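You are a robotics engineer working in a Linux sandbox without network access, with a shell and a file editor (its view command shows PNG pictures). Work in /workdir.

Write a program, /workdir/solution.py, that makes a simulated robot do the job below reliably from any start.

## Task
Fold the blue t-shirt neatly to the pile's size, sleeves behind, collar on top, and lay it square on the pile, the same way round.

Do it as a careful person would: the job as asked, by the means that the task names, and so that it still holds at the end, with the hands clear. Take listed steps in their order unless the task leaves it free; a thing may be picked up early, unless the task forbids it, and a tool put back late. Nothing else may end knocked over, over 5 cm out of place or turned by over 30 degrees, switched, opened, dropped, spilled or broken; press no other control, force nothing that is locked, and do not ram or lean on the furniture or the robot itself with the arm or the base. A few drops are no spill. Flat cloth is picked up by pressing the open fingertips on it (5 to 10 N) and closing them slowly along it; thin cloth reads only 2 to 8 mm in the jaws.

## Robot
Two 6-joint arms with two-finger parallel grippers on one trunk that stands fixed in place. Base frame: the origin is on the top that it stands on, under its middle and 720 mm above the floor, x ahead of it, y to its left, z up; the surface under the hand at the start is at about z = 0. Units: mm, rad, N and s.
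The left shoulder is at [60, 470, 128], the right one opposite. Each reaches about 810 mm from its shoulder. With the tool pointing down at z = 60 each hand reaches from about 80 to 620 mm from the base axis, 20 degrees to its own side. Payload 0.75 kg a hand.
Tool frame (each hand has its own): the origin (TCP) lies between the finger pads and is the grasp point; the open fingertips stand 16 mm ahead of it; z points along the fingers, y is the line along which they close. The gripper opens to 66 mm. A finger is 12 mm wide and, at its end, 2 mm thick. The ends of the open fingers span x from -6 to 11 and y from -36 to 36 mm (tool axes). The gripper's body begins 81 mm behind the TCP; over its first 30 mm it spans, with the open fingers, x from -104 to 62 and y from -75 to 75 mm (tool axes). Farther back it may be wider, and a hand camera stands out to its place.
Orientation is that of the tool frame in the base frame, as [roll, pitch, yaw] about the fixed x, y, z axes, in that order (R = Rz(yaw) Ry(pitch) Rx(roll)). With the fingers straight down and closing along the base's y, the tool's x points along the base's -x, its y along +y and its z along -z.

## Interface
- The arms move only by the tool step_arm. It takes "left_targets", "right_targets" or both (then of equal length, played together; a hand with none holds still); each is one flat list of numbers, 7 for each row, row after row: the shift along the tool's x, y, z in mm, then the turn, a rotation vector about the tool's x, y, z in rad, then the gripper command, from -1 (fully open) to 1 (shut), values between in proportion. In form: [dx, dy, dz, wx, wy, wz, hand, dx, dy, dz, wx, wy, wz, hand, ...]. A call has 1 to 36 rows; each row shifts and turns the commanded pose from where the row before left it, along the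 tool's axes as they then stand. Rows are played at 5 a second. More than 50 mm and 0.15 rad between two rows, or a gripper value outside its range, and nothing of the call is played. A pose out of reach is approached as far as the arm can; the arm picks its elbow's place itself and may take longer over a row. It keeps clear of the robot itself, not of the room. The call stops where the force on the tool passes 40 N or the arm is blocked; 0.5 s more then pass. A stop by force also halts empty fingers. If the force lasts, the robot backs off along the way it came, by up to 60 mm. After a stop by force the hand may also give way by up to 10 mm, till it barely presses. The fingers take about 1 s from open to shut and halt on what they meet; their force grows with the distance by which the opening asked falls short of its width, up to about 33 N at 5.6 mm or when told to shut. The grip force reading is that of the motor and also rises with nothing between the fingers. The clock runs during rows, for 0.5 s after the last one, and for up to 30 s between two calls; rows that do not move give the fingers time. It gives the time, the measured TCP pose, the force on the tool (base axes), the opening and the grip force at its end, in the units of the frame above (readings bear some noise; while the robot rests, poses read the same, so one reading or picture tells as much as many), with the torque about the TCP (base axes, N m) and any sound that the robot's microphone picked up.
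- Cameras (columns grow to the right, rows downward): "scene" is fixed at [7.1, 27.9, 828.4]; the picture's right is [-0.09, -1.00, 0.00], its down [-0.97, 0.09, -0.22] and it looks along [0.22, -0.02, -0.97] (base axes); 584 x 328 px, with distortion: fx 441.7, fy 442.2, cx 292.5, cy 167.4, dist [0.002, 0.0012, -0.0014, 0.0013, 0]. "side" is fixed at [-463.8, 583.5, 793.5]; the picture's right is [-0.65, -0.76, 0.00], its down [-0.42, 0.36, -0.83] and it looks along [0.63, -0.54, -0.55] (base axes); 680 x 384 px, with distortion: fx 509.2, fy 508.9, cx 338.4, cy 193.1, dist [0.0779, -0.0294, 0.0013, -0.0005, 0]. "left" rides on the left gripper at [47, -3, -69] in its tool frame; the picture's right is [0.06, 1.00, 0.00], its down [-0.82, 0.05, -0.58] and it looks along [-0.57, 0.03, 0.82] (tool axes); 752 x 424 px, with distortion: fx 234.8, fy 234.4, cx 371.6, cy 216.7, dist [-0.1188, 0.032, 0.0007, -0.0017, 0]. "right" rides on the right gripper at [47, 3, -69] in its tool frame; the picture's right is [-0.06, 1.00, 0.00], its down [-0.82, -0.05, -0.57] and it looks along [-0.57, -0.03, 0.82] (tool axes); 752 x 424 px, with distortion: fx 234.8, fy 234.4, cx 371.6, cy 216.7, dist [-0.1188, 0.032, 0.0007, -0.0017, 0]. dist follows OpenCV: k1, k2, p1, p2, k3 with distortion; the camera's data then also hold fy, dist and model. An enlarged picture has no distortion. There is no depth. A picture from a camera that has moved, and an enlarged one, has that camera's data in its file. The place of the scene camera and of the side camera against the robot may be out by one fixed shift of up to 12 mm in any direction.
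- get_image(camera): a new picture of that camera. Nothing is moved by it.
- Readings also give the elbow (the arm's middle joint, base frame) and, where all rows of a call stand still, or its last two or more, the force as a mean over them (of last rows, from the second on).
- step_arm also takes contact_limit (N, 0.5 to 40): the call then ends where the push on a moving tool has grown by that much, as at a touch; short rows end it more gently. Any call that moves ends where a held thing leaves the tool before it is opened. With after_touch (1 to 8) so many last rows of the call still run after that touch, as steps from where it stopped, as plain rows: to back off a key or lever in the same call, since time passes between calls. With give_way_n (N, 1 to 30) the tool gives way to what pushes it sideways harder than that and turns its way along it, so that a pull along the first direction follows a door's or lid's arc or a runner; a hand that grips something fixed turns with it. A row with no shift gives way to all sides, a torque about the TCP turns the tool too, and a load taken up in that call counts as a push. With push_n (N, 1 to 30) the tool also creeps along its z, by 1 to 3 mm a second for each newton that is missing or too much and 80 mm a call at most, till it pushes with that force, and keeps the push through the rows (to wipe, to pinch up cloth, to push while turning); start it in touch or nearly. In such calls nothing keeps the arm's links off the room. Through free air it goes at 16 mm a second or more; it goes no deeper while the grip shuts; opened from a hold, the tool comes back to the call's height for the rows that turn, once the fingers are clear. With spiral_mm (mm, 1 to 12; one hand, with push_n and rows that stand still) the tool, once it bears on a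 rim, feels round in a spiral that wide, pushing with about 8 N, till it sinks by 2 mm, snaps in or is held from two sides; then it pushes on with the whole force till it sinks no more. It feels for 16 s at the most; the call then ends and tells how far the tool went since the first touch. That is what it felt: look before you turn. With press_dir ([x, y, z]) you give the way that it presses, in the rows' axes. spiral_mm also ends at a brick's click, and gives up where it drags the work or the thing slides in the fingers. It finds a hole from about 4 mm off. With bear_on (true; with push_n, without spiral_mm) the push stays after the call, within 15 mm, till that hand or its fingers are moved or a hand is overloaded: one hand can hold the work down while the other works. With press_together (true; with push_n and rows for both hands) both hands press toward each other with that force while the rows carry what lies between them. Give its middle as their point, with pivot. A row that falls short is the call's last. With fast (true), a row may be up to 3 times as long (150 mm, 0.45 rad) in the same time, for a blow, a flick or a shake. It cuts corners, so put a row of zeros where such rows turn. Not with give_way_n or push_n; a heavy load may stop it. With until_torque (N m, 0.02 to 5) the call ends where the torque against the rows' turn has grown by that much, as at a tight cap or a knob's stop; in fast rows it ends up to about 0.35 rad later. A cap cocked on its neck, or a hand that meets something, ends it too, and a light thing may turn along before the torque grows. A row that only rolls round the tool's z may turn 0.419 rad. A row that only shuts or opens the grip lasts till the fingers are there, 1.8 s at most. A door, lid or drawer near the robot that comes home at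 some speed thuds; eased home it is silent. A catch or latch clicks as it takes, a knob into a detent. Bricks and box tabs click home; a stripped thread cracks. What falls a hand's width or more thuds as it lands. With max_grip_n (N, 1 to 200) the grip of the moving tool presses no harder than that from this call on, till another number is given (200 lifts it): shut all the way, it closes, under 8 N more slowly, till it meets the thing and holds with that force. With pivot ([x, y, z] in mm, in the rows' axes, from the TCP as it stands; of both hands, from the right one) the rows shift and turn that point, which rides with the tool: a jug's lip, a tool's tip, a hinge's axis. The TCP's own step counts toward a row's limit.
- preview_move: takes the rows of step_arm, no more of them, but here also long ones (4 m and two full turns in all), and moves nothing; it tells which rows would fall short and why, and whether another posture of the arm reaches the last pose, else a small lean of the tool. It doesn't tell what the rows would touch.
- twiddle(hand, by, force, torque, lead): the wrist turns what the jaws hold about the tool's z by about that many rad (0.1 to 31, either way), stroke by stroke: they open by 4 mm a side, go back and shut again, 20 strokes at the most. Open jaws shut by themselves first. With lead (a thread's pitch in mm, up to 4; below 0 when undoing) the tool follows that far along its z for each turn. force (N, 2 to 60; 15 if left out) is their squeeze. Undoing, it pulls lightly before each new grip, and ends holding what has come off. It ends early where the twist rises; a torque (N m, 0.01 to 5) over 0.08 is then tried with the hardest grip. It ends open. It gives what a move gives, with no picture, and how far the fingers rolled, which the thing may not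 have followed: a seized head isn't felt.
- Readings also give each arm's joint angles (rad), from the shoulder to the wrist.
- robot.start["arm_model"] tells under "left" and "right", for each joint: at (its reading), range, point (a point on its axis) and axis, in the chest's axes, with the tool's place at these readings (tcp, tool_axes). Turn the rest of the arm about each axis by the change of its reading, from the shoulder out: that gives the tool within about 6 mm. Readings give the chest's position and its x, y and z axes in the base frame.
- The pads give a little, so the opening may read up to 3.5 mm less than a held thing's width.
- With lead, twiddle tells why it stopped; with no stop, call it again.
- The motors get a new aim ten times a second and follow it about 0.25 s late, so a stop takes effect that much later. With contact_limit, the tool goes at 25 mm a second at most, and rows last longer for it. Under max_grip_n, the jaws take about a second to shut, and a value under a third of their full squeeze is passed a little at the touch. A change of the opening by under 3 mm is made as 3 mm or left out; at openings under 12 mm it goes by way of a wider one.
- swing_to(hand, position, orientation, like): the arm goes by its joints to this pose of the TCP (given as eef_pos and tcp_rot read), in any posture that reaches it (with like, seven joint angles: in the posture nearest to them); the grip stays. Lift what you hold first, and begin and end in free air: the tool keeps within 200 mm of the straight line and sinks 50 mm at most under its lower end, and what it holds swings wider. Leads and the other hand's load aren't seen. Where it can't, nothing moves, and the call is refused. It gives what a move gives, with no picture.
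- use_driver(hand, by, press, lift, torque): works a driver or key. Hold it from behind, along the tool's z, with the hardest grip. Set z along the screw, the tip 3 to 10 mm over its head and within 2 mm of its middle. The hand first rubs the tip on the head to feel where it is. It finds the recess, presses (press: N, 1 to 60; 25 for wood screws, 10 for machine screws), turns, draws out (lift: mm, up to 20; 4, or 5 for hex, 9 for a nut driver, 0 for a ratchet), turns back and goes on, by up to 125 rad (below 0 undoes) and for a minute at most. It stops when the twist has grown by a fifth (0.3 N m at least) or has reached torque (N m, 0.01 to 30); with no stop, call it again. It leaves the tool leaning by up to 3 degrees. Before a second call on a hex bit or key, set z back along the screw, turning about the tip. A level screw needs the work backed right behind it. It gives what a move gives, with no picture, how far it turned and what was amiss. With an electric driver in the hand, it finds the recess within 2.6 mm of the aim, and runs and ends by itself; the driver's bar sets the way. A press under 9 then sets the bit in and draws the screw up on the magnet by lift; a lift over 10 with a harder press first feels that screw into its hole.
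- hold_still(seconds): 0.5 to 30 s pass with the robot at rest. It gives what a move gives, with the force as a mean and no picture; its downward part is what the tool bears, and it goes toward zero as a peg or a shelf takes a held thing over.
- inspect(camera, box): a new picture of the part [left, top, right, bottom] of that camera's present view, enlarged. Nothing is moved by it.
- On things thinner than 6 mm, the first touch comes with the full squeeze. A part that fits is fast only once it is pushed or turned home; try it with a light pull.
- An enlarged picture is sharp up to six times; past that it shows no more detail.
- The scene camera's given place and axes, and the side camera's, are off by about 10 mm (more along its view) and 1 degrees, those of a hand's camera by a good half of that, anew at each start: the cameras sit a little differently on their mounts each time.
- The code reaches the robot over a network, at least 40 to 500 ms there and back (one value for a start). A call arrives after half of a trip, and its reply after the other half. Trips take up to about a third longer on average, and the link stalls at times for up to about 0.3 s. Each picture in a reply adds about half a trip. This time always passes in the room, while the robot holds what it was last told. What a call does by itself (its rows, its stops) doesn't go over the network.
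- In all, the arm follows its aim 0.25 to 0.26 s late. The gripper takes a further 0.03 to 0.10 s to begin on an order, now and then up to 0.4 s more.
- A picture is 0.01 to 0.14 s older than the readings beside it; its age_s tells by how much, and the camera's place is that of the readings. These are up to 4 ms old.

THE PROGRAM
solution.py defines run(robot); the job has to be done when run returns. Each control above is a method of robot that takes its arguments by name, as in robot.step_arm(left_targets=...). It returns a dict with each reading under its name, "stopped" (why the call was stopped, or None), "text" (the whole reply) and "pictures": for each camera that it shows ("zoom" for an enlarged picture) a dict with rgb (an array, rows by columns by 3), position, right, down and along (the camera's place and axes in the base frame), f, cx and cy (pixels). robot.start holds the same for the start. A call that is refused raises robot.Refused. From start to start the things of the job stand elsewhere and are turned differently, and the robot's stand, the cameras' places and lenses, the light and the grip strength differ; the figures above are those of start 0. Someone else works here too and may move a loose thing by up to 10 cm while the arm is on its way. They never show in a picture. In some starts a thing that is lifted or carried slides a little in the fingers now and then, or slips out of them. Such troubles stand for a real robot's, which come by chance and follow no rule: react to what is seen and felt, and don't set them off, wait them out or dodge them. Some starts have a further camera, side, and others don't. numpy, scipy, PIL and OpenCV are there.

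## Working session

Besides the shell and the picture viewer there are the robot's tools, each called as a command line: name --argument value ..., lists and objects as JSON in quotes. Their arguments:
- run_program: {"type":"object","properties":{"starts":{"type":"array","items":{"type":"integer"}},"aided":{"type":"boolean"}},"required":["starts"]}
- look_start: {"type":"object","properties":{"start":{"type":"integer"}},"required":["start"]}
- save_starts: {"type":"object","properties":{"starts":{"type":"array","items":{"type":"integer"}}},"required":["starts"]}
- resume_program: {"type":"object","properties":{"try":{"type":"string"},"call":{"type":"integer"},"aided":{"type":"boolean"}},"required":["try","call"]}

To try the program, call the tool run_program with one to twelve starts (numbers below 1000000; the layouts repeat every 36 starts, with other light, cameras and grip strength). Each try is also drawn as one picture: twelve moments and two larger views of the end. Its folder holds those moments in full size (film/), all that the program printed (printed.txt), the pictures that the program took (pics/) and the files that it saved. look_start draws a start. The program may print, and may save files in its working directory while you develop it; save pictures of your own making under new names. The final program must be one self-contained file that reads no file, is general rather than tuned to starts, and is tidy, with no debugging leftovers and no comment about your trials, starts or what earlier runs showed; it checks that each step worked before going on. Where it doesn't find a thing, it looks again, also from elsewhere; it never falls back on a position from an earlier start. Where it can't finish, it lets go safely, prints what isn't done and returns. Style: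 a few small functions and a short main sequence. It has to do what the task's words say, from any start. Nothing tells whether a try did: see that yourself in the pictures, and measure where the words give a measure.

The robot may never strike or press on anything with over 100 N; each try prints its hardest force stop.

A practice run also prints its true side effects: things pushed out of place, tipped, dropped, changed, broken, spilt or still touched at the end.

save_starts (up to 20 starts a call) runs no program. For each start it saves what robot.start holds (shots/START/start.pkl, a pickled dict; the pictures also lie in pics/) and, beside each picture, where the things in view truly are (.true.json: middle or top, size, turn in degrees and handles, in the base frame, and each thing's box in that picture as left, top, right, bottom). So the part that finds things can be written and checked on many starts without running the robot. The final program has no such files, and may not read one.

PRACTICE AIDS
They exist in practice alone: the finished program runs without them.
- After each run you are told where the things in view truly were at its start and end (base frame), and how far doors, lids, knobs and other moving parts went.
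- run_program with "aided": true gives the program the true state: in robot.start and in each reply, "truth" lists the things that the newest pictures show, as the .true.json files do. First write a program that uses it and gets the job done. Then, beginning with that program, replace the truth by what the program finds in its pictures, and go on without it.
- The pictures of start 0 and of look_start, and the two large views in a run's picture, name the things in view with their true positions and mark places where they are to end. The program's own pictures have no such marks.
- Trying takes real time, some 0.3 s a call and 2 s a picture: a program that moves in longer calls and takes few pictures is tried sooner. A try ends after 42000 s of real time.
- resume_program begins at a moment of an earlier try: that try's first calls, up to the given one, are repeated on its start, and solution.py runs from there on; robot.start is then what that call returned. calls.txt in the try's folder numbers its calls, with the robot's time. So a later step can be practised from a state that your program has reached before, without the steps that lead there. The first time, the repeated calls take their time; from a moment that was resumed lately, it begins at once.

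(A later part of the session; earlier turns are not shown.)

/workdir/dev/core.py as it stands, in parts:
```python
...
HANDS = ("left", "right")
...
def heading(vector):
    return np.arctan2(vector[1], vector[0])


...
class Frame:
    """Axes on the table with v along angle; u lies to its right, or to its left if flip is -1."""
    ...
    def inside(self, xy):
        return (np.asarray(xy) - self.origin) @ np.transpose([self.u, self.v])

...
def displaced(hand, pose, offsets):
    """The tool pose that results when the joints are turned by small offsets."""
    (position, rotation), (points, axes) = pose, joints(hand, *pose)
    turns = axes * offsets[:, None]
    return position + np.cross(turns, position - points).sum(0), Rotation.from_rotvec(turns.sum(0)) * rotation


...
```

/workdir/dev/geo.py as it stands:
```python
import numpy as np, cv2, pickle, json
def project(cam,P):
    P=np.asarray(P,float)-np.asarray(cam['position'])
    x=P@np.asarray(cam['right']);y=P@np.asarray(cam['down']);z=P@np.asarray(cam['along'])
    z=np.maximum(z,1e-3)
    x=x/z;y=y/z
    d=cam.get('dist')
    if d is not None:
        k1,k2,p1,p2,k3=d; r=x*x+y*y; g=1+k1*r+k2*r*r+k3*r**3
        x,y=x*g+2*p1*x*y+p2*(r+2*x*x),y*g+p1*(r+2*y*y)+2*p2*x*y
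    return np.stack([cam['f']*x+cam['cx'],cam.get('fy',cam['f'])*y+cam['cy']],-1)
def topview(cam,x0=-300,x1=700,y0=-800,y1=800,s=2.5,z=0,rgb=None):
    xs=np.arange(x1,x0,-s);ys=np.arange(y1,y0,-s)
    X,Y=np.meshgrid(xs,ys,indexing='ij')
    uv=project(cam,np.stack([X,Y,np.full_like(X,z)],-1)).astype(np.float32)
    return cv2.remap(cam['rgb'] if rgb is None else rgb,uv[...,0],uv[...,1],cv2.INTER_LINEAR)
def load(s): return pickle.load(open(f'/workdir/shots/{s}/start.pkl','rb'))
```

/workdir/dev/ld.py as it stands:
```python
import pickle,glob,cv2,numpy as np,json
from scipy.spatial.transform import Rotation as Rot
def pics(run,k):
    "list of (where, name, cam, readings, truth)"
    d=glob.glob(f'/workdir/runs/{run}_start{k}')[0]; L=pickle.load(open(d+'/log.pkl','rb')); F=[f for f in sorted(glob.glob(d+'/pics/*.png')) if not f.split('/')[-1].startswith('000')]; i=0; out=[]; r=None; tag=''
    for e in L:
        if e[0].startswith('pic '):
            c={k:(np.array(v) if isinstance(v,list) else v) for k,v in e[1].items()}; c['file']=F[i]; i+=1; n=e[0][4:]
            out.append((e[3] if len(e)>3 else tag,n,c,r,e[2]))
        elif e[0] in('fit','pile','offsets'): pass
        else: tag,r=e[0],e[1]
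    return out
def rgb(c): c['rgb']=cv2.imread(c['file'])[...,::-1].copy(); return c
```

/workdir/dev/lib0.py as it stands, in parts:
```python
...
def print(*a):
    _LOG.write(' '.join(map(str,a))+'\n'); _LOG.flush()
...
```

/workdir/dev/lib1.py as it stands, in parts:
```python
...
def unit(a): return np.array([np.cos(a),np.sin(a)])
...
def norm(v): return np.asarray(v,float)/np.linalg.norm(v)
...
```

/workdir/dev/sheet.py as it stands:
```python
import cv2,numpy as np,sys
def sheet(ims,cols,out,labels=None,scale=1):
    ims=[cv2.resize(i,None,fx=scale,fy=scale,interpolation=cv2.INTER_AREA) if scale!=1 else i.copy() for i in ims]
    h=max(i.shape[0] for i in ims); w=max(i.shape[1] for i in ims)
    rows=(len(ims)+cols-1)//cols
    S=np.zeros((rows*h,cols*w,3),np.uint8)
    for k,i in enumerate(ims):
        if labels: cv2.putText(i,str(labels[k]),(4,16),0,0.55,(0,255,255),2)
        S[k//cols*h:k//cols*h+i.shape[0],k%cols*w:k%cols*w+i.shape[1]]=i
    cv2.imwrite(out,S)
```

```bash
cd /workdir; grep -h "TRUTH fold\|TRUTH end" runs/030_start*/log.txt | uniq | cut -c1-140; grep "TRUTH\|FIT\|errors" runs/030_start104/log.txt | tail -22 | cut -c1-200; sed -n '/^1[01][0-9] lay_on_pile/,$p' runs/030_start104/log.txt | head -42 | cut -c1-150
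```

```text
  TRUTH fold [[-50, -186, 10], [44, -191, 2], [-62, 109, 1], [49, 148, 9], [11, 228, 2]] top 27.0 corners [[-102, -186], [93, -190], [80, 22
  TRUTH end [[-50, 56, 49], [31, 65, 53], [19, 47, 48], [26, 60, 68], [6, 105, 43]] top 79.0 corners [[96, -95], [78, 105], [-101, 85], [-78
  TRUTH fold [[-66, -183, 4], [41, -193, 1], [-48, 132, 1], [42, 149, 7], [3, 228, 2]] top 32.0 corners [[-85, -181], [98, -195], [54, 240],
  TRUTH end [[-58, 67, 44], [33, 57, 56], [5, 55, 45], [-7, 58, 46], [-18, 119, 40]] top 86.0 corners [[-102, -95], [83, -91], [94, 96], [-1
  TRUTH fold [[-43, -188, 2], [13, -189, 2], [-73, 134, 1], [36, 134, 16], [-9, 229, 2]] top 26.0 corners [[-90, -192], [74, -193], [72, 229
  TRUTH end [[-52, 67, 51], [127, 46, 10], [-5, 52, 45], [35, 57, 61], [15, 118, 39]] top 77.0 corners [[81, -108], [95, 108], [-75, 120], [
  TRUTH fold [[-48, -186, 2], [26, -195, 2], [-76, 120, 1], [50, 155, 10], [-12, 228, 2]] top 24.0 corners [[-115, -180], [73, -197], [68, 2
  TRUTH end [[-85, 79, 44], [32, 60, 58], [-4, 59, 54], [-15, 63, 43], [-8, 106, 43]] top 79.0 corners [[89, -107], [107, 84], [-124, 79], [
  TRUTH fold [[-56, -166, 7], [28, -195, 2], [-52, 127, 1], [54, 143, 15], [-14, 225, 2]] top 26.0 corners [[-100, -193], [85, -199], [79, 2
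  TRUTH end [[-67, 65, 49], [56, 52, 47], [35, 49, 44], [18, 54, 63], [-29, 106, 43]] top 84.0 corners [[90, -102], [72, 101], [-115, 83], [
  TRUTH fold [[-53, -192, 2], [37, -198, 2], [-58, 120, 1], [37, 124, 21], [-5, 225, 2]] top 28.0 corners [[-97, -187], [84, -200], [75, 205
  TRUTH end [[-34, 84, 43], [36, 65, 62], [-7, 44, 54], [22, 72, 60], [5, 105, 43]] top 77.0 corners [[87, -103], [92, 88], [-103, 88], [-68
  TRUTH fold [[-21, -174, 2], [54, -165, 2], [-39, 158, 15], [63, 133, 1], [-14, 241, 2]] top 24.0 corners [[90, -181], [73, 237], [-89, 232
  TRUTH end [[-43, 52, 52], [7, 37, 44], [16, 51, 61], [19, 47, 45], [26, 108, 43]] top 84.0 corners [[-79, -110], [94, -110], [111, 96], [-
  TRUTH fold [[-21, -191, 2], [45, -193, 1], [-38, 160, 16], [65, 141, 1], [-1, 231, 2]] top 22.0 corners [[95, -193], [95, 220], [-80, 220]
  TRUTH end [[-47, 64, 46], [32, 31, 52], [25, 61, 53], [31, 51, 42], [28, 107, 43]] top 78.0 corners [[-91, -98], [83, -113], [120, 82], [-
  TRUTH fold [[-11, -197, 2], [69, -194, 2], [-46, 140, 11], [64, 139, 1], [4, 224, 2]] top 28.0 corners [[99, -186], [98, 211], [-85, 213],
  TRUTH end [[-11, 83, 46], [37, 40, 49], [-17, 45, 61], [32, 57, 46], [11, 108, 43]] top 78.0 corners [[95, -115], [108, 85], [-98, 96], [-
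  TRUTH fold [[-17, -196, 2], [54, -200, 2], [-49, 146, 8], [79, 130, 1], [5, 225, 2]] top 22.0 corners [[101, -198], [94, 218], [-74, 217],
  TRUTH end [[-25, 63, 53], [43, 46, 58], [-9, 50, 67], [16, 49, 43], [25, 101, 43]] top 80.0 corners [[83, -118], [120, 77], [-92, 94], [-8
  TRUTH fold [[-2, -197, 2], [83, -187, 2], [-40, 142, 17], [63, 124, 7], [-15, 225, 2]] top 28.0 corners [[108, -188], [82, 218], [-91, 213
  TRUTH end [[-21, 54, 51], [86, 39, 60], [36, 61, 57], [28, 22, 62], [-15, 101, 43]] top 83.0 corners [[87, -113], [91, 87], [-96, 97], [-8
  TRUTH fold [[-25, -194, 2], [25, -194, 2], [-12, 146, 19], [58, 133, 1], [4, 220, 2]] top 25.0 corners [[91, -195], [94, 201], [-84, 214],
  TRUTH end [[-42, 83, 44], [59, 38, 48], [0, 64, 63], [24, 46, 46], [18, 113, 43]] top 78.0 corners [[93, -108], [119, 84], [-62, 116], [-9
    FIT 0.88 moved [ -3.8 -11.6] turn -9
    FIT 0.85 moved [-0. -2.] turn 0
    FIT 0.70 moved [ 4. -0.] turn 0
  TRUTH spread [[147, 412, 3], [-139, 420, 2], [-207, 275, 43], [205, 224, 158], [4, 209, 41]] top 175.0 corners [[159, 416], [-139, 420], [-195, 256], [233, 219]]
    FIT 0.93 moved [  6.7 -14.7] turn -5
    FIT 0.92 moved [-2. -2.] turn 0
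    FIT 0.89 moved [0. 0.] turn 0
  TRUTH collar [[114, 397, 104], [1, 364, 43], [-146, 208, 3], [220, 113, 3], [0, 13, 3]] top 155.0 corners [[241, 111], [114, 397], [-146, 208], [-55, 15]]
    FIT 0.95 moved [-8.4 11.4] turn -9
    FIT 0.90 moved [2. 0.] turn 0
    FIT 0.88 moved [ 2. -0.] turn 0
  TRUTH lay [[174, 412, 302], [142, 417, 121], [122, 93, 28], [150, 86, 228], [136, 1, 276]] top 363.0 corners [[178, 411], [120, 414], [127, -13], [133, -9]]
  TRUTH lay [[49, 418, 236], [11, 418, 59], [65, 95, 1], [55, 87, 170], [31, -1, 216]] top 304.0 corners [[55, 419], [6, 419], [22, -14], [29, -12]]
  TRUTH lay [[-84, 418, 110], [-45, 418, 2], [59, 93, 5], [-82, 85, 53], [-99, -5, 102]] top 189.0 corners [[-33, 419], [-116, 422], [-102, -17], [59, 93]]
errors {'right': np.float64(-13.0), 'left': np.float64(-11.0)}
  TRUTH lay [[24, 419, 22], [-31, 423, 2], [60, 93, 3], [-54, 100, 15], [-33, -2, 33]] top 91.0 corners [[34, 425], [-102, 423], [-86, -15], [9, -13]]
  TRUTH lay [[35, 419, 2], [-19, 420, 2], [66, 97, 1], [-42, 96, 16], [3, 1, 2]] top 28.0 corners [[81, 421], [-81, 424], [-77, 1], [73, 4]]
  TRUTH strip [[36, 419, 2], [-19, 420, 2], [66, 97, 1], [-44, 97, 16], [1, 2, 2]] top 26.0 corners [[83, 422], [-81, 424], [-79, 2], [85, 16]]
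  TRUTH fold [[-43, -188, 2], [13, -189, 2], [-73, 134, 1], [36, 134, 16], [-9, 229, 2]] top 26.0 corners [[-90, -192], [74, -193], [72, 229], [-93, 215]]
    FIT 0.73 moved [0. 0.] turn 0
  TRUTH end [[-52, 67, 51], [127, 46, 10], [-5, 52, 45], [35, 57, 61], [15, 118, 39]] top 77.0 corners [[81, -108], [95, 108], [-75, 120], [-89, -99]]
  TRUTH end [[-52, 67, 51], [127, 46, 10], [-5, 52, 45], [35, 57, 61], [15, 118, 39]] top 77.0 corners [[81, -108], [95, 108], [-75, 120], [-89, -99]]
114 lay_on_pile wall 3 clock 147.3 
    l cmd [ 228. -148.   76.] off [-2.   5.2 -1. ] rot [ 0.3 -0.5 -0.4] tilt 23 cross -14 F [-4.6, 18.8, -1.6] w 66.0 gf 0
    r cmd [ 338. -148.   70.] off [-0.1  1.1  2.2] rot [ 0.3 -0.3 -0.1] tilt 50 cross 4 F [2.0, 2.1, 3.6] w 66.0 gf 0
115 lay_on_pile.pinch wall 1 clock 148.6 
    l cmd [ 229. -149.   43.] off [-2.5 -1.9  4.4] rot [-0.1 -0.   0.4] tilt 21 cross -6 F [0.5, -5.0, 4.1] w 62.0 gf 0
    r cmd [ 338. -148.   35.] off [0.7 0.  4. ] rot [ 0.3 -0.3  0.4] tilt 50 cross 4 F [1.4, 2.7, 4.7] w 62.0 gf 0
116 lay_on_pile.pinch wall 22 clock 150.0 
    l cmd [ 228. -146.   16.] off [-3.3  0.8  6.2] rot [ 0.7  0.1 -1. ] tilt 20 cross -4 F [-3.7, 14.4, 5.3] w 62.0 gf 0
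    r cmd [ 338. -149.   13.] off [ 1.5 -0.5  6.4] rot [ 0.2 -0.1  0.3] tilt 50 cross 4 F [-2.0, -0.9, 3.3] w 62.0 gf 0
117 lay_on_pile.pinch.press_and_shut wall 113 clock 154.6 
    l cmd [ 228. -146.   16.] off [ 4.  -4.2  5.6] rot [-2.1 -0.9  0.6] tilt 23 cross -6 F [3.4, -14.6, 16.6] w 7.1 gf 23
    r cmd [ 338. -149.   13.] off [ 1.9 -0.8  1.9] rot [ 0.9 -0.1 -0.4] tilt 50 cross 4 F [4.5, 1.6, 13.8] w 6.8 gf 28
118 lay_on_pile wall 124 clock 161.9 
    l cmd [-16. 269. 295.] off [ -7.4   0.5 -15.1] rot [-1.6 -0.3  0.9] tilt 31 cross -4 F [-1.2, -8.6, 4.6] w 6.2 gf 28
    r cmd [-37. 155. 294.] off [  4.8  -0.5 -12.2] rot [-0.7 -1.5 -0.2] tilt 58 cross 10 F [5.5, -12.4, -6.1] w 6.2 gf 26
119 lay_on_pile wall 20 clock 163.0 
    l cmd [-14. 267. 275.] off [-6.6  1.5 -0.1] rot [-1.  -0.5  0.9] tilt 31 cross -4 F [-4.2, -5.1, 7.0] w 6.2 gf 28
    r cmd [-33. 150. 282.] off [  0.3   5.1 -12.2] rot [-1.6 -1.9 -0.1] tilt 58 cross 11 F [-4.2, 22.8, 3.2] w 6.2 gf 26
120 lay_on_pile wall 21 clock 164.2 
    l cmd [  2. 262. 262.] off [-8.   1.3  0.5] rot [-1.  -0.2  0.9] tilt 32 cross -4 F [-2.7, -4.1, 6.1] w 6.2 gf 28
    r cmd [-20. 148. 269.] off [ -0.7   4.7 -11.3] rot [-2.  -1.2  0.2] tilt 60 cross 9 F [-4.1, 20.5, 1.3] w 6.2 gf 26
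121 lay_on_pile wall 20 clock 165.4 
    l cmd [ 67. 246. 230.] off [-5.3  0.9  4.1] rot [-1.3 -0.2  0.7] tilt 33 cross -3 F [-0.5, -1.9, 5.3] w 6.2 gf 29
    r cmd [ 39. 138. 236.] off [-0.1  2.8 -6.1] rot [-1.7 -1.3 -0.6] tilt 61 cross 1 F [-3.4, 19.5, -1.1] w 6.2 gf 26
122 lay_on_pile wall 39 clock 167.3 
    l cmd [180. 228. 134.] off [-8.8 -1.4  1.4] rot [-1.8  0.3  0.2] tilt 33 cross -1 F [-0.2, -2.5, 5.7] w 6.2 gf 28
    r cmd [144. 122. 125.] off [-0.9 -1.4  9.6] rot [ 0.3 -0.8  0. ] tilt 50 cross 1 F [-0.3, 0.9, 2.3] w 6.2 gf 26
123 lay_on_pile wall 30 clock 168.7 
    l cmd [246. 217.  90.] off [-12.9   0.6  -0.7] rot [-1.3  0.9  0.3] tilt 32 cross -1 F [-7.1, 3.5, 0.4] w 6.5 gf 29
    r cmd [202. 115.  82.] off [-4.1 -3.6  4. ] rot [-0.3 -0.6  0.2] tilt 45 cross 1 F [-5.2, -10.4, 0.3] w 6.2 gf 26
124 lay_on_pile wall 29 clock 169.8 
    l cmd [266. 215.  75.] off [-15.   -1.1   0.8] rot [-1.3  1.   0.2] tilt 32 cross -0 F [-7.9, 3.4, 2.9] w 6.5 gf 28
    r cmd [221. 112.  68.] off [-9.1  0.9  6.2] rot [ 0.2 -0.6  0.5] tilt 44 cross 1 F [-4.5, -9.2, 4.6] w 6.5 gf 27
125 lay_on_pile.let_go.set_jaws wall 24 clock 171.0 
    l cmd [266. 215.  75.] off [-9.6  0.3 -0.1] rot [-1.2  0.7  0.4] tilt 32 cross -0 F [-6.5, 3.4, 0.0] w 30.4 gf 0
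    r cmd [221. 112.  68.] off [ 2.  -0.3  3.5] rot [ 0.6 -0.7 -0.3] tilt 45 cross 1 F [0.6, 0.2, 7.8] w 30.4 gf 0
126 lay_on_pile.let_go wall 17 clock 172.3 
    l cmd [276. 211. 143.] off [-4.5  1.  -5.6] rot [0.8 0.6 0.1] tilt 31 cross -0 F [2.0, -2.1, -7.1] w 30.4 gf 0
    r cmd [235. 106. 139.] off [ -4.2  -2.2 -22.7] rot [-2.4  0.4  0.5] tilt 49 cross 2 F [4.3, 13.4, -4.2] w 30.4 gf 0
127 check_result.park.rise wall 1 clock 173.2 
    l cmd [274. 211. 184.] off [-2.8  0.5 -7.1] rot [ 0.6  1.  -0.4] tilt 32 cross -1 F [-0.3, -1.1, -7.0] w 30.4 gf 0
    r cmd [236. 107. 182.] off [ -1.5  -2.7 -13.7] rot [-1.2  0.6  0.1] tilt 55 cross 2 F [0.1, 2.5, -6.4] w 30.4 gf 0
```

```bash
cd /workdir/dev; cat kc.py; cat fake.py | head -40; sed -n '/^1[01][0-9] lay_on_pile/,$p' ../runs/030_start142/log.txt | head -30 | cut -c1-150; grep "STRIP at" ../runs/030_start*/log.txt | cut -c9-
```

```text
"kinematic check of lay_on_pile over all layouts: python3 kc.py [core file] [layouts]"
import sys,json,glob,pickle
exec(open(sys.argv[1] if len(sys.argv)>1 else 'core.py').read())
np.set_printoptions(suppress=True,precision=2,linewidth=200)
def pile(k):
    T=[t for f in glob.glob(f'/workdir/shots/{k}/pics/*.true.json') for t in json.load(open(f))['things'] if 'folded' in t['name']]
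    T=sorted(T,key=lambda t:-t['centre'][2])
    if T: return Frame(T[0]['centre'][:2],np.radians(T[0]['yaw']+90))
    return {33:Frame((81,218),np.radians(152))}.get(k)
class Bot:
    def __init__(s): s.start=s.r={k:v for k,v in pickle.load(open('/workdir/shots/0/start.pkl','rb')).items() if k!='pictures'}; s.r['stopped']=None; s.log={h:[] for h in HANDS}
    def step_arm(s,**a):
        for h in HANDS:
            p=np.array(s.r[h+'_eef_pos'],float); R=Rotation.from_euler('xyz',s.r[h+'_tcp_rot'])
            for r in np.reshape(a.get(h+'_targets',[]),(-1,7)):
                p=p+R.apply(r[:3]); R=R*Rotation.from_rotvec(r[3:6]); s.r[h+'_gripper_width']=max(5,33*(1-r[6])); s.r[h+'_grip_force']=25
                f=R.apply([0,0,1]); w=p-200*f; (up,),(fo,)=posture(h,w[None]); yaw=heading(w-ARM_ROOT[h]); ac=np.r_[left_of(unit(yaw)),0]
                s.log[h].append((*p,r[6],yaw,np.arccos(fo@f),np.arctan2(f@ac,f@np.cross(ac,fo)),np.linalg.norm((w-ARM_ROOT[h])[:2]),np.linalg.norm(w-ARM_ROOT[h]),*f))
            s.r[h+'_eef_pos']=list(p); s.r[h+'_tcp_rot']=list(R.as_euler('xyz'))
        return dict(s.r)
for k in (map(int,sys.argv[2].split(',')) if len(sys.argv)>2 else range(36)):
    P=pile(k)
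    if not P: print(k,'no pile'); continue
    way=-np.sign(P.v[0]); b=Bot(); A=Arms(b); A.park(); S=free_place(P,way); b.log={h:[] for h in HANDS}
    lay_on_pile(A,Frame(S.at((0,223)),S.angle+np.pi),P); o='%2d %s n%3d'%(k,'AB'[int(way>0)],len(b.log['left']))
    for h,sg in zip(HANDS[::int(way)],(-1,1)):
        L=np.array(b.log[h]); i=np.flatnonzero(L[:,3]==1); H=L[i[0]+14:i[-1]]; H=H[np.argmax(H[:,2]>280):]; j=np.flatnonzero(H[:,2]>150)[-1]; inw=np.arctan2(sg*H[:,9:11]@P.u,-H[:,11])[max(0,j-16):j]
        o+=' | pitch %.2f roll %5.2f %5.2f d %.2f yaw d %.2f r %3d far %3d lean %.2f %.2f'%(L[:,5].min(),L[:,6].min(),L[:,6].max(),np.abs(wrap(np.diff(L[:,6]))).max(),np.abs(np.diff(L[:,4])).max(),L[:,7].min(),L[:,8].max(),inw.min(),inw.max())
    print(o,'| miss %d'%np.linalg.norm(into_reach(HANDS[::int(way)][1],P.at((-60,160)),271)))
"dry run of solution.py against a kinematic stand-in (syntax and reach only)"
import sys,pickle,json,glob,os,numpy as np
from scipy.spatial.transform import Rotation as Rot
class Fake:
    fake=True
    class Refused(Exception): pass
    def __init__(s,k):
        s.start=pickle.load(open(f'/workdir/shots/{k}/start.pkl','rb'))
        s.start['truth']=[t for f in glob.glob(f'/workdir/shots/{k}/pics/*scene.true.json') for t in json.load(open(f))['things']]
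        s.r={k:v for k,v in s.start.items() if k!='pictures'}; s.r['stopped']=None; s.r['text']='chest axes'; s.r['clock']=0.
    def step_arm(s,**a):
        for h in('left','right'):
            rows=np.reshape(a.get(h+'_targets',[]),(-1,7)); p=np.array(s.r[h+'_eef_pos'],float); R=Rot.from_euler('xyz',s.r[h+'_tcp_rot'])
            big=3 if a.get('fast') else 1; assert len(rows)<=36
            for r in rows:
                assert np.linalg.norm(r[:3])<=50*big and np.linalg.norm(r[3:6])<=0.15*big and abs(r[6])<=1,r
                p=p+R.apply(r[:3]); R=R*Rot.from_rotvec(r[3:6]); s.r[h+'_gripper_width']=max(3,33*(1-r[6])); s.r[h+'_grip_force']=25*(r[6]==1)
            s.r[h+'_eef_pos']=list(p); s.r[h+'_tcp_rot']=list(R.as_euler('xyz'))
            if len(rows): n=len(rows)
        s.r['clock']=round(s.r['clock']+n*0.2+0.5,1); return dict(s.r)
    def preview_move(s,**a): return dict(text='',stopped=None)
    def hold_still(s,seconds): return dict(s.r)
    def get_image(s,camera): return dict(s.r,pictures={camera:s.start['pictures'][camera]})
    def inspect(s,camera,box): return dict(s.r,pictures={'zoom':s.start['pictures'][camera]})
os.chdir('/tmp'); ns={}; exec(compile(open('/workdir/solution.py').read(),'solution.py','exec'),ns); ns['run'](Fake(int(sys.argv[1])))
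114 lay_on_pile wall 3 clock 155.0 
    l cmd [359. 233.  83.] off [0.8 0.9 4.2] rot [-0.3 -0.2 -0.4] tilt 52 cross -3 F [1.9, -1.0, 4.6] w 66.0 gf 0
    r cmd [274. 168.  80.] off [-0.4  4.1  4.4] rot [-0.1 -0.1  0.2] tilt 31 cross 5 F [0.3, 1.0, 4.3] w 65.6 gf 0
115 lay_on_pile.pinch wall 5 clock 156.5 
    l cmd [359. 233.  48.] off [1.7 0.4 3.7] rot [-0.3 -0.6 -0.1] tilt 52 cross -3 F [2.8, -0.7, 4.3] w 62.0 gf 0
    r cmd [274. 167.  44.] off [-0.8 -3.1 -2.1] rot [-0.2  0.3 -0.3] tilt 29 cross -4 F [-0.6, -1.9, 3.1] w 61.6 gf 0
116 lay_on_pile.pinch wall 18 clock 157.9 
    l cmd [359. 233.  27.] off [ 1.3 -1.   3.7] rot [-0.2 -0.  -0.3] tilt 53 cross -3 F [-2.6, 1.3, 4.5] w 62.0 gf 0
    r cmd [273. 164.  16.] off [ 1.5 -1.9  5.5] rot [-0.6 -0.2 -0.2] tilt 28 cross -5 F [-1.4, -7.4, 5.6] w 61.6 gf 0
117 lay_on_pile.pinch.press_and_shut wall 109 clock 161.9 
    l cmd [359. 233.  27.] off [ 0.7 -3.1 -3.6] rot [-1.  -0.6  0.4] tilt 53 cross -2 F [-5.0, 3.3, 13.5] w 6.4 gf 28
    r cmd [273. 164.  16.] off [0.4 3.7 4. ] rot [ 2.6 -0.6  0.3] tilt 31 cross -3 F [4.0, 17.2, 12.2] w 6.4 gf 24
118 lay_on_pile wall 116 clock 168.2 
    l cmd [341. -53. 290.] off [-10.6  -5.9  -2.9] rot [ 0.2 -0.5 -0.9] tilt 61 cross -3 F [0.7, -3.9, 1.8] w 6.0 gf 27
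    r cmd [ 373. -186.  285.] off [-11.9   8.1 -12.3] rot [1.5 0.5 1.4] tilt 27 cross -2 F [4.4, 11.2, 4.6] w 5.6 gf 30
119 lay_on_pile wall 23 clock 169.4 
    l cmd [339. -54. 267.] off [-9.3 -5.1  6.4] rot [ 0.3 -0.9 -0.6] tilt 61 cross -3 F [2.1, -6.6, 4.4] w 6.0 gf 27
    r cmd [ 371. -186.  267.] off [-9.4  7.2 -5.7] rot [1.1 1.5 1.1] tilt 27 cross -2 F [10.0, 13.6, 4.6] w 5.6 gf 30
120 lay_on_pile wall 20 clock 170.6 
    l cmd [323. -56. 269.] off [-6.2 -8.5 -9.9] rot [ 1.5 -0.  -0.4] tilt 61 cross -3 F [11.6, -20.0, -0.2] w 6.0 gf 26
    r cmd [ 356. -190.  254.] off [-6.5  5.4 -3.8] rot [1.  1.5 0.5] tilt 27 cross -2 F [10.5, 13.7, 4.1] w 5.6 gf 30
121 lay_on_pile wall 23 clock 171.8 
    l cmd [267. -73. 229.] off [-6.9 -6.6  0.5] rot [ 0.3 -0.7 -0.5] tilt 58 cross -2 F [5.1, -12.0, 0.0] w 6.0 gf 27
    r cmd [ 297. -205.  220.] off [-5.7  2.7 -0.6] rot [0.8 1.2 0.9] tilt 26 cross -2 F [9.2, 12.7, 3.6] w 5.6 gf 29
122 lay_on_pile wall 42 clock 173.6 
    l cmd [ 172. -104.  133.] off [-0.4 -1.6  4.8] rot [ 0.1 -1.  -0.1] tilt 48 cross -1 F [0.2, 6.5, -0.8] w 6.0 gf 27
    r cmd [ 196. -230.  124.] off [-2.7 -0.6  1.3] rot [1.  0.4 0.1] tilt 27 cross -4 F [6.1, 12.0, 0.7] w 5.6 gf 30
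123 lay_on_pile wall 34 clock 175.0 
    l cmd [ 117. -121.   87.] off [ 1.5  0.3 -0.9] rot [ 0.3 -1.5  0.1] tilt 45 cross 1 F [0.6, 7.3, 1.8] w 6.0 gf 27
    r cmd [ 139. -244.   77.] off [-1.7 -1.4  0.7] rot [ 1.   0.  -0.1] tilt 27 cross -4 F [4.6, 9.5, 0.3] w 5.6 gf 30
030_start100/log.txt:  STRIP at [ 265.8 -299.9]
030_start101/log.txt:  STRIP at [ 265.8 -294.9]
030_start104/log.txt:  STRIP at [ 265.8 -374.9]
030_start105/log.txt:  STRIP at [ 265.8 -294.9]
030_start113/log.txt:  STRIP at [ 265.8 -364.9]
030_start118/log.txt:  STRIP at [ 265.8 -294.9]
030_start142/log.txt:  STRIP at [428.  -22.1]
030_start180/log.txt:  STRIP at [425.  -32.1]
030_start75/log.txt:  STRIP at [ 398.  -122.1]
030_start87/log.txt:  STRIP at [408.5 -87.1]
030_start93/log.txt:  STRIP at [411.5 -77.1]
030_start96/log.txt:  STRIP at [ 402.5 -107.1]
```

```bash
cd /workdir/dev; cat > nk.py <<'E'
from off import *
import re
# neck shift between strip and packet vs. what the hands did
R=[]
for run in sys.argv[1:]:
  for d in sorted(glob.glob(f'/workdir/runs/{run}_*'),key=lambda d:int(d.split('start')[-1])):
    k=d.split('start')[-1]; L=pickle.load(open(d+'/log.pkl','rb')); T=open(d+'/log.txt').read()
    def tr(tag):
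        m=re.findall(r'TRUTH %s (\[\[.*?\]\]) top ([\d.]+) corners (.*)'%tag,T); return (np.array(eval(m[0][0])),np.array(eval(m[0][2]))) if m else None
    if not(tr('fold') and tr('end')): continue
    Tt=[e[2] for e in L if isinstance(e[0],str) and e[0].startswith('pic') and e[2]]; p=[t for x in Tt for t in x if 'folded' in t['name'] and t['centre'][2]>25]
    if not p: continue
    P=Frame(p[-1]['centre'][:2],np.radians(p[-1]['yaw']+90)); hs=HANDS if P.v[0]>0 else HANDS[::-1]; O=[e[1] for e in L if e[0]=='offsets'][-1]
    i0=[i for i,e in enumerate(L) if e[0].endswith('press_and_shut') and 'lay_on_pile' in e[0]][-1]; M=[e for e in L[i0:] if e[0].endswith('lay_on_pile')]
    if len(M)<6: continue
    def pose(r,h): return displaced(h,(np.array(r[h+'_eef_pos']),Rotation.from_euler('xyz',r[h+'_tcp_rot'])),O[h])
    def tips(r): return np.array([pose(r,h)[0]+pose(r,h)[1].apply((0,0,10)) for h in hs])
    def leans(r):
        t=tips(r); u=unit(heading(t[1]-t[0])); f=[pose(r,h)[1].apply((0,0,1)) for h in hs]; return np.array([np.arctan2(s*x[:2]@u,-x[2]) for s,x in zip((1,-1),f)])
    t0=tips(L[i0][1]); j=M[-5][1]; t=tips(j); q=P.inside(t[:,:2]); te=P.inside(tips(M[-1][1])[:,:2]); dl=leans(j)-leans(L[i0][1]); f,e=tr('fold'),tr('end')
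    c=e[1]; lo=c[c[:,1]<0]; hi=c[c[:,1]>0]; lo=lo[np.argsort(lo[:,0])]; hi=hi[np.argsort(hi[:,0])]
    if len(lo)!=2: continue
    row=(P.v[0]>0,*dl,(t[0,2]-t[1,2])-(t0[0,2]-t0[1,2]),q[:,0].mean(),te[:,0].mean(),np.degrees(heading(te[1]-te[0])),np.linalg.norm(t[0]-t[1])-np.linalg.norm(t0[0]-t0[1]),f[0][4,0],e[0][4,0],lo[:,0].mean(),np.degrees(heading(lo[1]-lo[0])),e[0][4,1],lo[:,1].mean(),te[:,1].mean())
    R.append(row); print(run,k.rjust(3),'BA'[int(row[0])],'dl %5.2f %5.2f dz %3d hands u %3d %3d yaw %3d stretch %3d | neck %3d > %3d foldend u %3d yaw %3d | v neck %3d fold %3d tips %3d'%row[1:])
R=np.array(R,float)
for A in(0,1): print('BA'[A],R[R[:,0]==A].mean(0),'\n sd',R[R[:,0]==A].std(0))
X=np.c_[np.ones(len(R)),R[:,0],np.clip(R[:,1],0,.4)-.2,R[:,2]-.2,R[:,3],R[:,4],R[:,8]]; c=np.linalg.lstsq(X,R[:,9],rcond=None)[0]; res=R[:,9]-X@c
print('const,A,dlf,dln,dz,u,neck0',c,'+-',np.sqrt(np.diag(np.linalg.inv(X.T@X)))*res.std(),'res',res.std())
E
python3 nk.py 027 028 030 031 032 033
```

```text
027   2 A dl  0.17  0.18 dz   4 hands u   3  -4 yaw -10 stretch  11 | neck  14 >  25 foldend u   2 yaw  -3 | v neck 120 fold -88 tips -63
027   5 B dl  0.02 -0.06 dz   5 hands u  -3  -8 yaw   0 stretch  10 | neck -18 > -41 foldend u   5 yaw   4 | v neck 109 fold -103 tips -84
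027   7 A dl  0.19  0.19 dz  10 hands u   4   2 yaw  -2 stretch  11 | neck   8 >   8 foldend u   5 yaw   2 | v neck  95 fold -102 tips -96
027   9 B dl  0.19  0.15 dz  -5 hands u  -2  -1 yaw   2 stretch   8 | neck -14 > -21 foldend u   4 yaw   2 | v neck 111 fold -96 tips -76
027  12 A dl  0.37  0.19 dz   5 hands u  11   0 yaw  -2 stretch   3 | neck   4 >  10 foldend u   3 yaw   0 | v neck  96 fold -107 tips -93
027  13 A dl  0.19  0.18 dz   0 hands u  -8  -5 yaw  -4 stretch   6 | neck   8 >  23 foldend u   0 yaw  -2 | v neck  98 fold -101 tips -94
027  20 B dl  0.18  0.18 dz  -1 hands u  -4  -3 yaw   1 stretch  12 | neck  -9 >  -9 foldend u   5 yaw   2 | v neck 101 fold -108 tips -101
027  23 A dl  0.18  0.20 dz   0 hands u   0   0 yaw   0 stretch   8 | neck  16 >   7 foldend u   2 yaw   0 | v neck 100 fold -109 tips -86
027  25 A dl  0.19  0.18 dz   0 hands u  -4  -1 yaw   0 stretch  11 | neck   8 >   3 foldend u   7 yaw   0 | v neck  97 fold -110 tips -91
027  26 B dl  0.20  0.17 dz   0 hands u   1  -5 yaw  -3 stretch  13 | neck -19 >   0 foldend u  -3 yaw  -1 | v neck 113 fold -96 tips -85
027  29 B dl  0.17  0.19 dz   4 hands u  -7 -15 yaw   2 stretch   6 | neck -19 > -36 foldend u  -6 yaw   4 | v neck 109 fold -94 tips -77
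027  33 B dl -0.10  0.15 dz   4 hands u  -7 -12 yaw   0 stretch   8 | neck -31 > -45 foldend u  -4 yaw   2 | v neck 103 fold -105 tips -81
028   5 B dl  0.01 -0.08 dz   3 hands u  -3  -8 yaw   1 stretch   9 | neck  -8 > -19 foldend u   2 yaw   3 | v neck 114 fold -96 tips -84
028   9 B dl  0.17  0.17 dz  -3 hands u  -3   0 yaw   3 stretch   9 | neck   2 >  -4 foldend u  10 yaw   5 | v neck 105 fold -102 tips -77
028  19 A dl  0.31  0.18 dz -14 hands u   0  -3 yaw   5 stretch  12 | neck  -2 > -10 foldend u   0 yaw   1 | v neck 102 fold -105 tips -101
028  26 B dl  0.18  0.17 dz   0 hands u   1  -4 yaw  -1 stretch  12 | neck  -8 >   3 foldend u  -3 yaw   0 | v neck 110 fold -95 tips -85
028  29 B dl  0.18  0.20 dz   5 hands u  -7 -11 yaw   3 stretch  10 | neck   4 > -19 foldend u  -2 yaw   8 | v neck 106 fold -91 tips -80
028  33 B dl -0.08  0.14 dz   4 hands u  -5 -11 yaw   0 stretch   7 | neck  -5 > -10 foldend u  -3 yaw   2 | v neck  98 fold -110 tips -82
028  40 B dl  0.18  0.20 dz  -2 hands u  -9  -3 yaw  -1 stretch   6 | neck -10 > -10 foldend u  -6 yaw   0 | v neck 110 fold -94 tips -76
028  46 B dl  0.17 -0.04 dz   2 hands u  -3  -2 yaw   1 stretch  12 | neck  -2 >   0 foldend u   0 yaw  -1 | v neck 106 fold -97 tips -82
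028  52 A dl  0.35  0.18 dz   6 hands u   0  -5 yaw   1 stretch   2 | neck  -8 >  -4 foldend u  -4 yaw   0 | v neck  96 fold -109 tips -94
028  61 A dl  0.19  0.18 dz   2 hands u  -6   1 yaw   0 stretch   7 | neck   3 >   5 foldend u   8 yaw   0 | v neck 109 fold -100 tips -82
028  67 B dl  0.19  0.20 dz   2 hands u  -6   3 yaw   1 stretch   8 | neck -19 >  -6 foldend u   7 yaw   3 | v neck 109 fold -98 tips -79
030  75 A dl  0.44  0.18 dz   1 hands u   6   2 yaw  -5 stretch  10 | neck   4 >  11 foldend u   8 yaw  -3 | v neck 108 fold -109 tips -89
030  87 A dl  0.27  0.19 dz  -1 hands u   9  -2 yaw  -7 stretch   7 | neck   5 >  25 foldend u   1 yaw  -5 | v neck 101 fold -110 tips -89
030  93 A dl  0.46  0.19 dz   8 hands u -17  -2 yaw   0 stretch  10 | neck -15 > -15 foldend u   3 yaw   0 | v neck 101 fold -112 tips -86
030  96 A dl  0.18  0.19 dz  -7 hands u   7   5 yaw  -4 stretch   9 | neck   4 >  18 foldend u   0 yaw  -3 | v neck 113 fold -101 tips -90
030 100 B dl  0.31  0.19 dz -11 hands u   1   5 yaw   0 stretch   4 | neck  11 >   6 foldend u   9 yaw   4 | v neck 105 fold -101 tips -91
030 101 B dl  0.21  0.18 dz  -1 hands u   3 -13 yaw   0 stretch   6 | neck   3 > -18 foldend u  -9 yaw   1 | v neck 119 fold -93 tips -81
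030 104 B dl  0.14  0.15 dz   0 hands u   7  -2 yaw   0 stretch   4 | neck  -9 >  15 foldend u  -4 yaw  -3 | v neck 118 fold -103 tips -78
030 105 B dl -0.06  0.21 dz   9 hands u  -3  -4 yaw   1 stretch   7 | neck -12 >  -8 foldend u   2 yaw   0 | v neck 106 fold -107 tips -84
030 113 B dl  0.04  0.16 dz   7 hands u  -1  -5 yaw   3 stretch   9 | neck -14 > -29 foldend u  -1 yaw   3 | v neck 106 fold -107 tips -88
030 118 B dl  0.19  0.16 dz   0 hands u   0   5 yaw   0 stretch  10 | neck  -5 >   5 foldend u   9 yaw   2 | v neck 105 fold -106 tips -84
030 142 A dl  0.19  0.06 dz   4 hands u  -9  -2 yaw   0 stretch  -3 | neck -14 >  26 foldend u   7 yaw   0 | v neck 108 fold -110 tips -98
030 180 A dl  0.18  0.12 dz   3 hands u   2  -4 yaw  -4 stretch   3 | neck  -1 >  28 foldend u  -4 yaw  -4 | v neck 107 fold -105 tips -88
031 105 B dl  0.02  0.18 dz   5 hands u  -6  -3 yaw   1 stretch   5 | neck -11 > -11 foldend u   0 yaw   0 | v neck 100 fold -100 tips -84
032 105 B dl  0.04  0.19 dz   6 hands u  -4  -3 yaw   0 stretch   2 | neck -11 >  -6 foldend u   2 yaw   0 | v neck  99 fold -104 tips -85
033 105 B dl  0.01  0.19 dz   1 hands u  -1  -2 yaw   1 stretch   4 | neck -11 >  -6 foldend u   1 yaw   0 | v neck 102 fold -103 tips -85
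B [   0.     0.1    0.1    1.8   -2.9   -4.7    0.9    8.3   -9.3  -11.7    0.7    1.9  107.1 -100.7  -83.5] 
 sd [ 0.   0.1  0.1  4.5  4.   5.5  1.6  2.8  9.  14.8  5.3  2.6  5.4  5.3  5.4]
A [   1.     0.3    0.2    1.6   -0.1   -1.5   -2.5    7.6    2.3   10.7    2.7   -1.3  103.4 -105.6  -89.8] 
 sd [ 0.   0.1  0.   6.   7.7  3.1  3.6  4.3  8.7 13.1  3.9  2.4  7.   5.9  8.4]
const,A,dlf,dln,dz,u,neck0 [-4.5 14.5 -3.8  7.1 -0.1  0.7  0.5] +- [ 3.8  5.7 24.6 30.7  0.4  0.4  0.3] res 12.14818100280921
```

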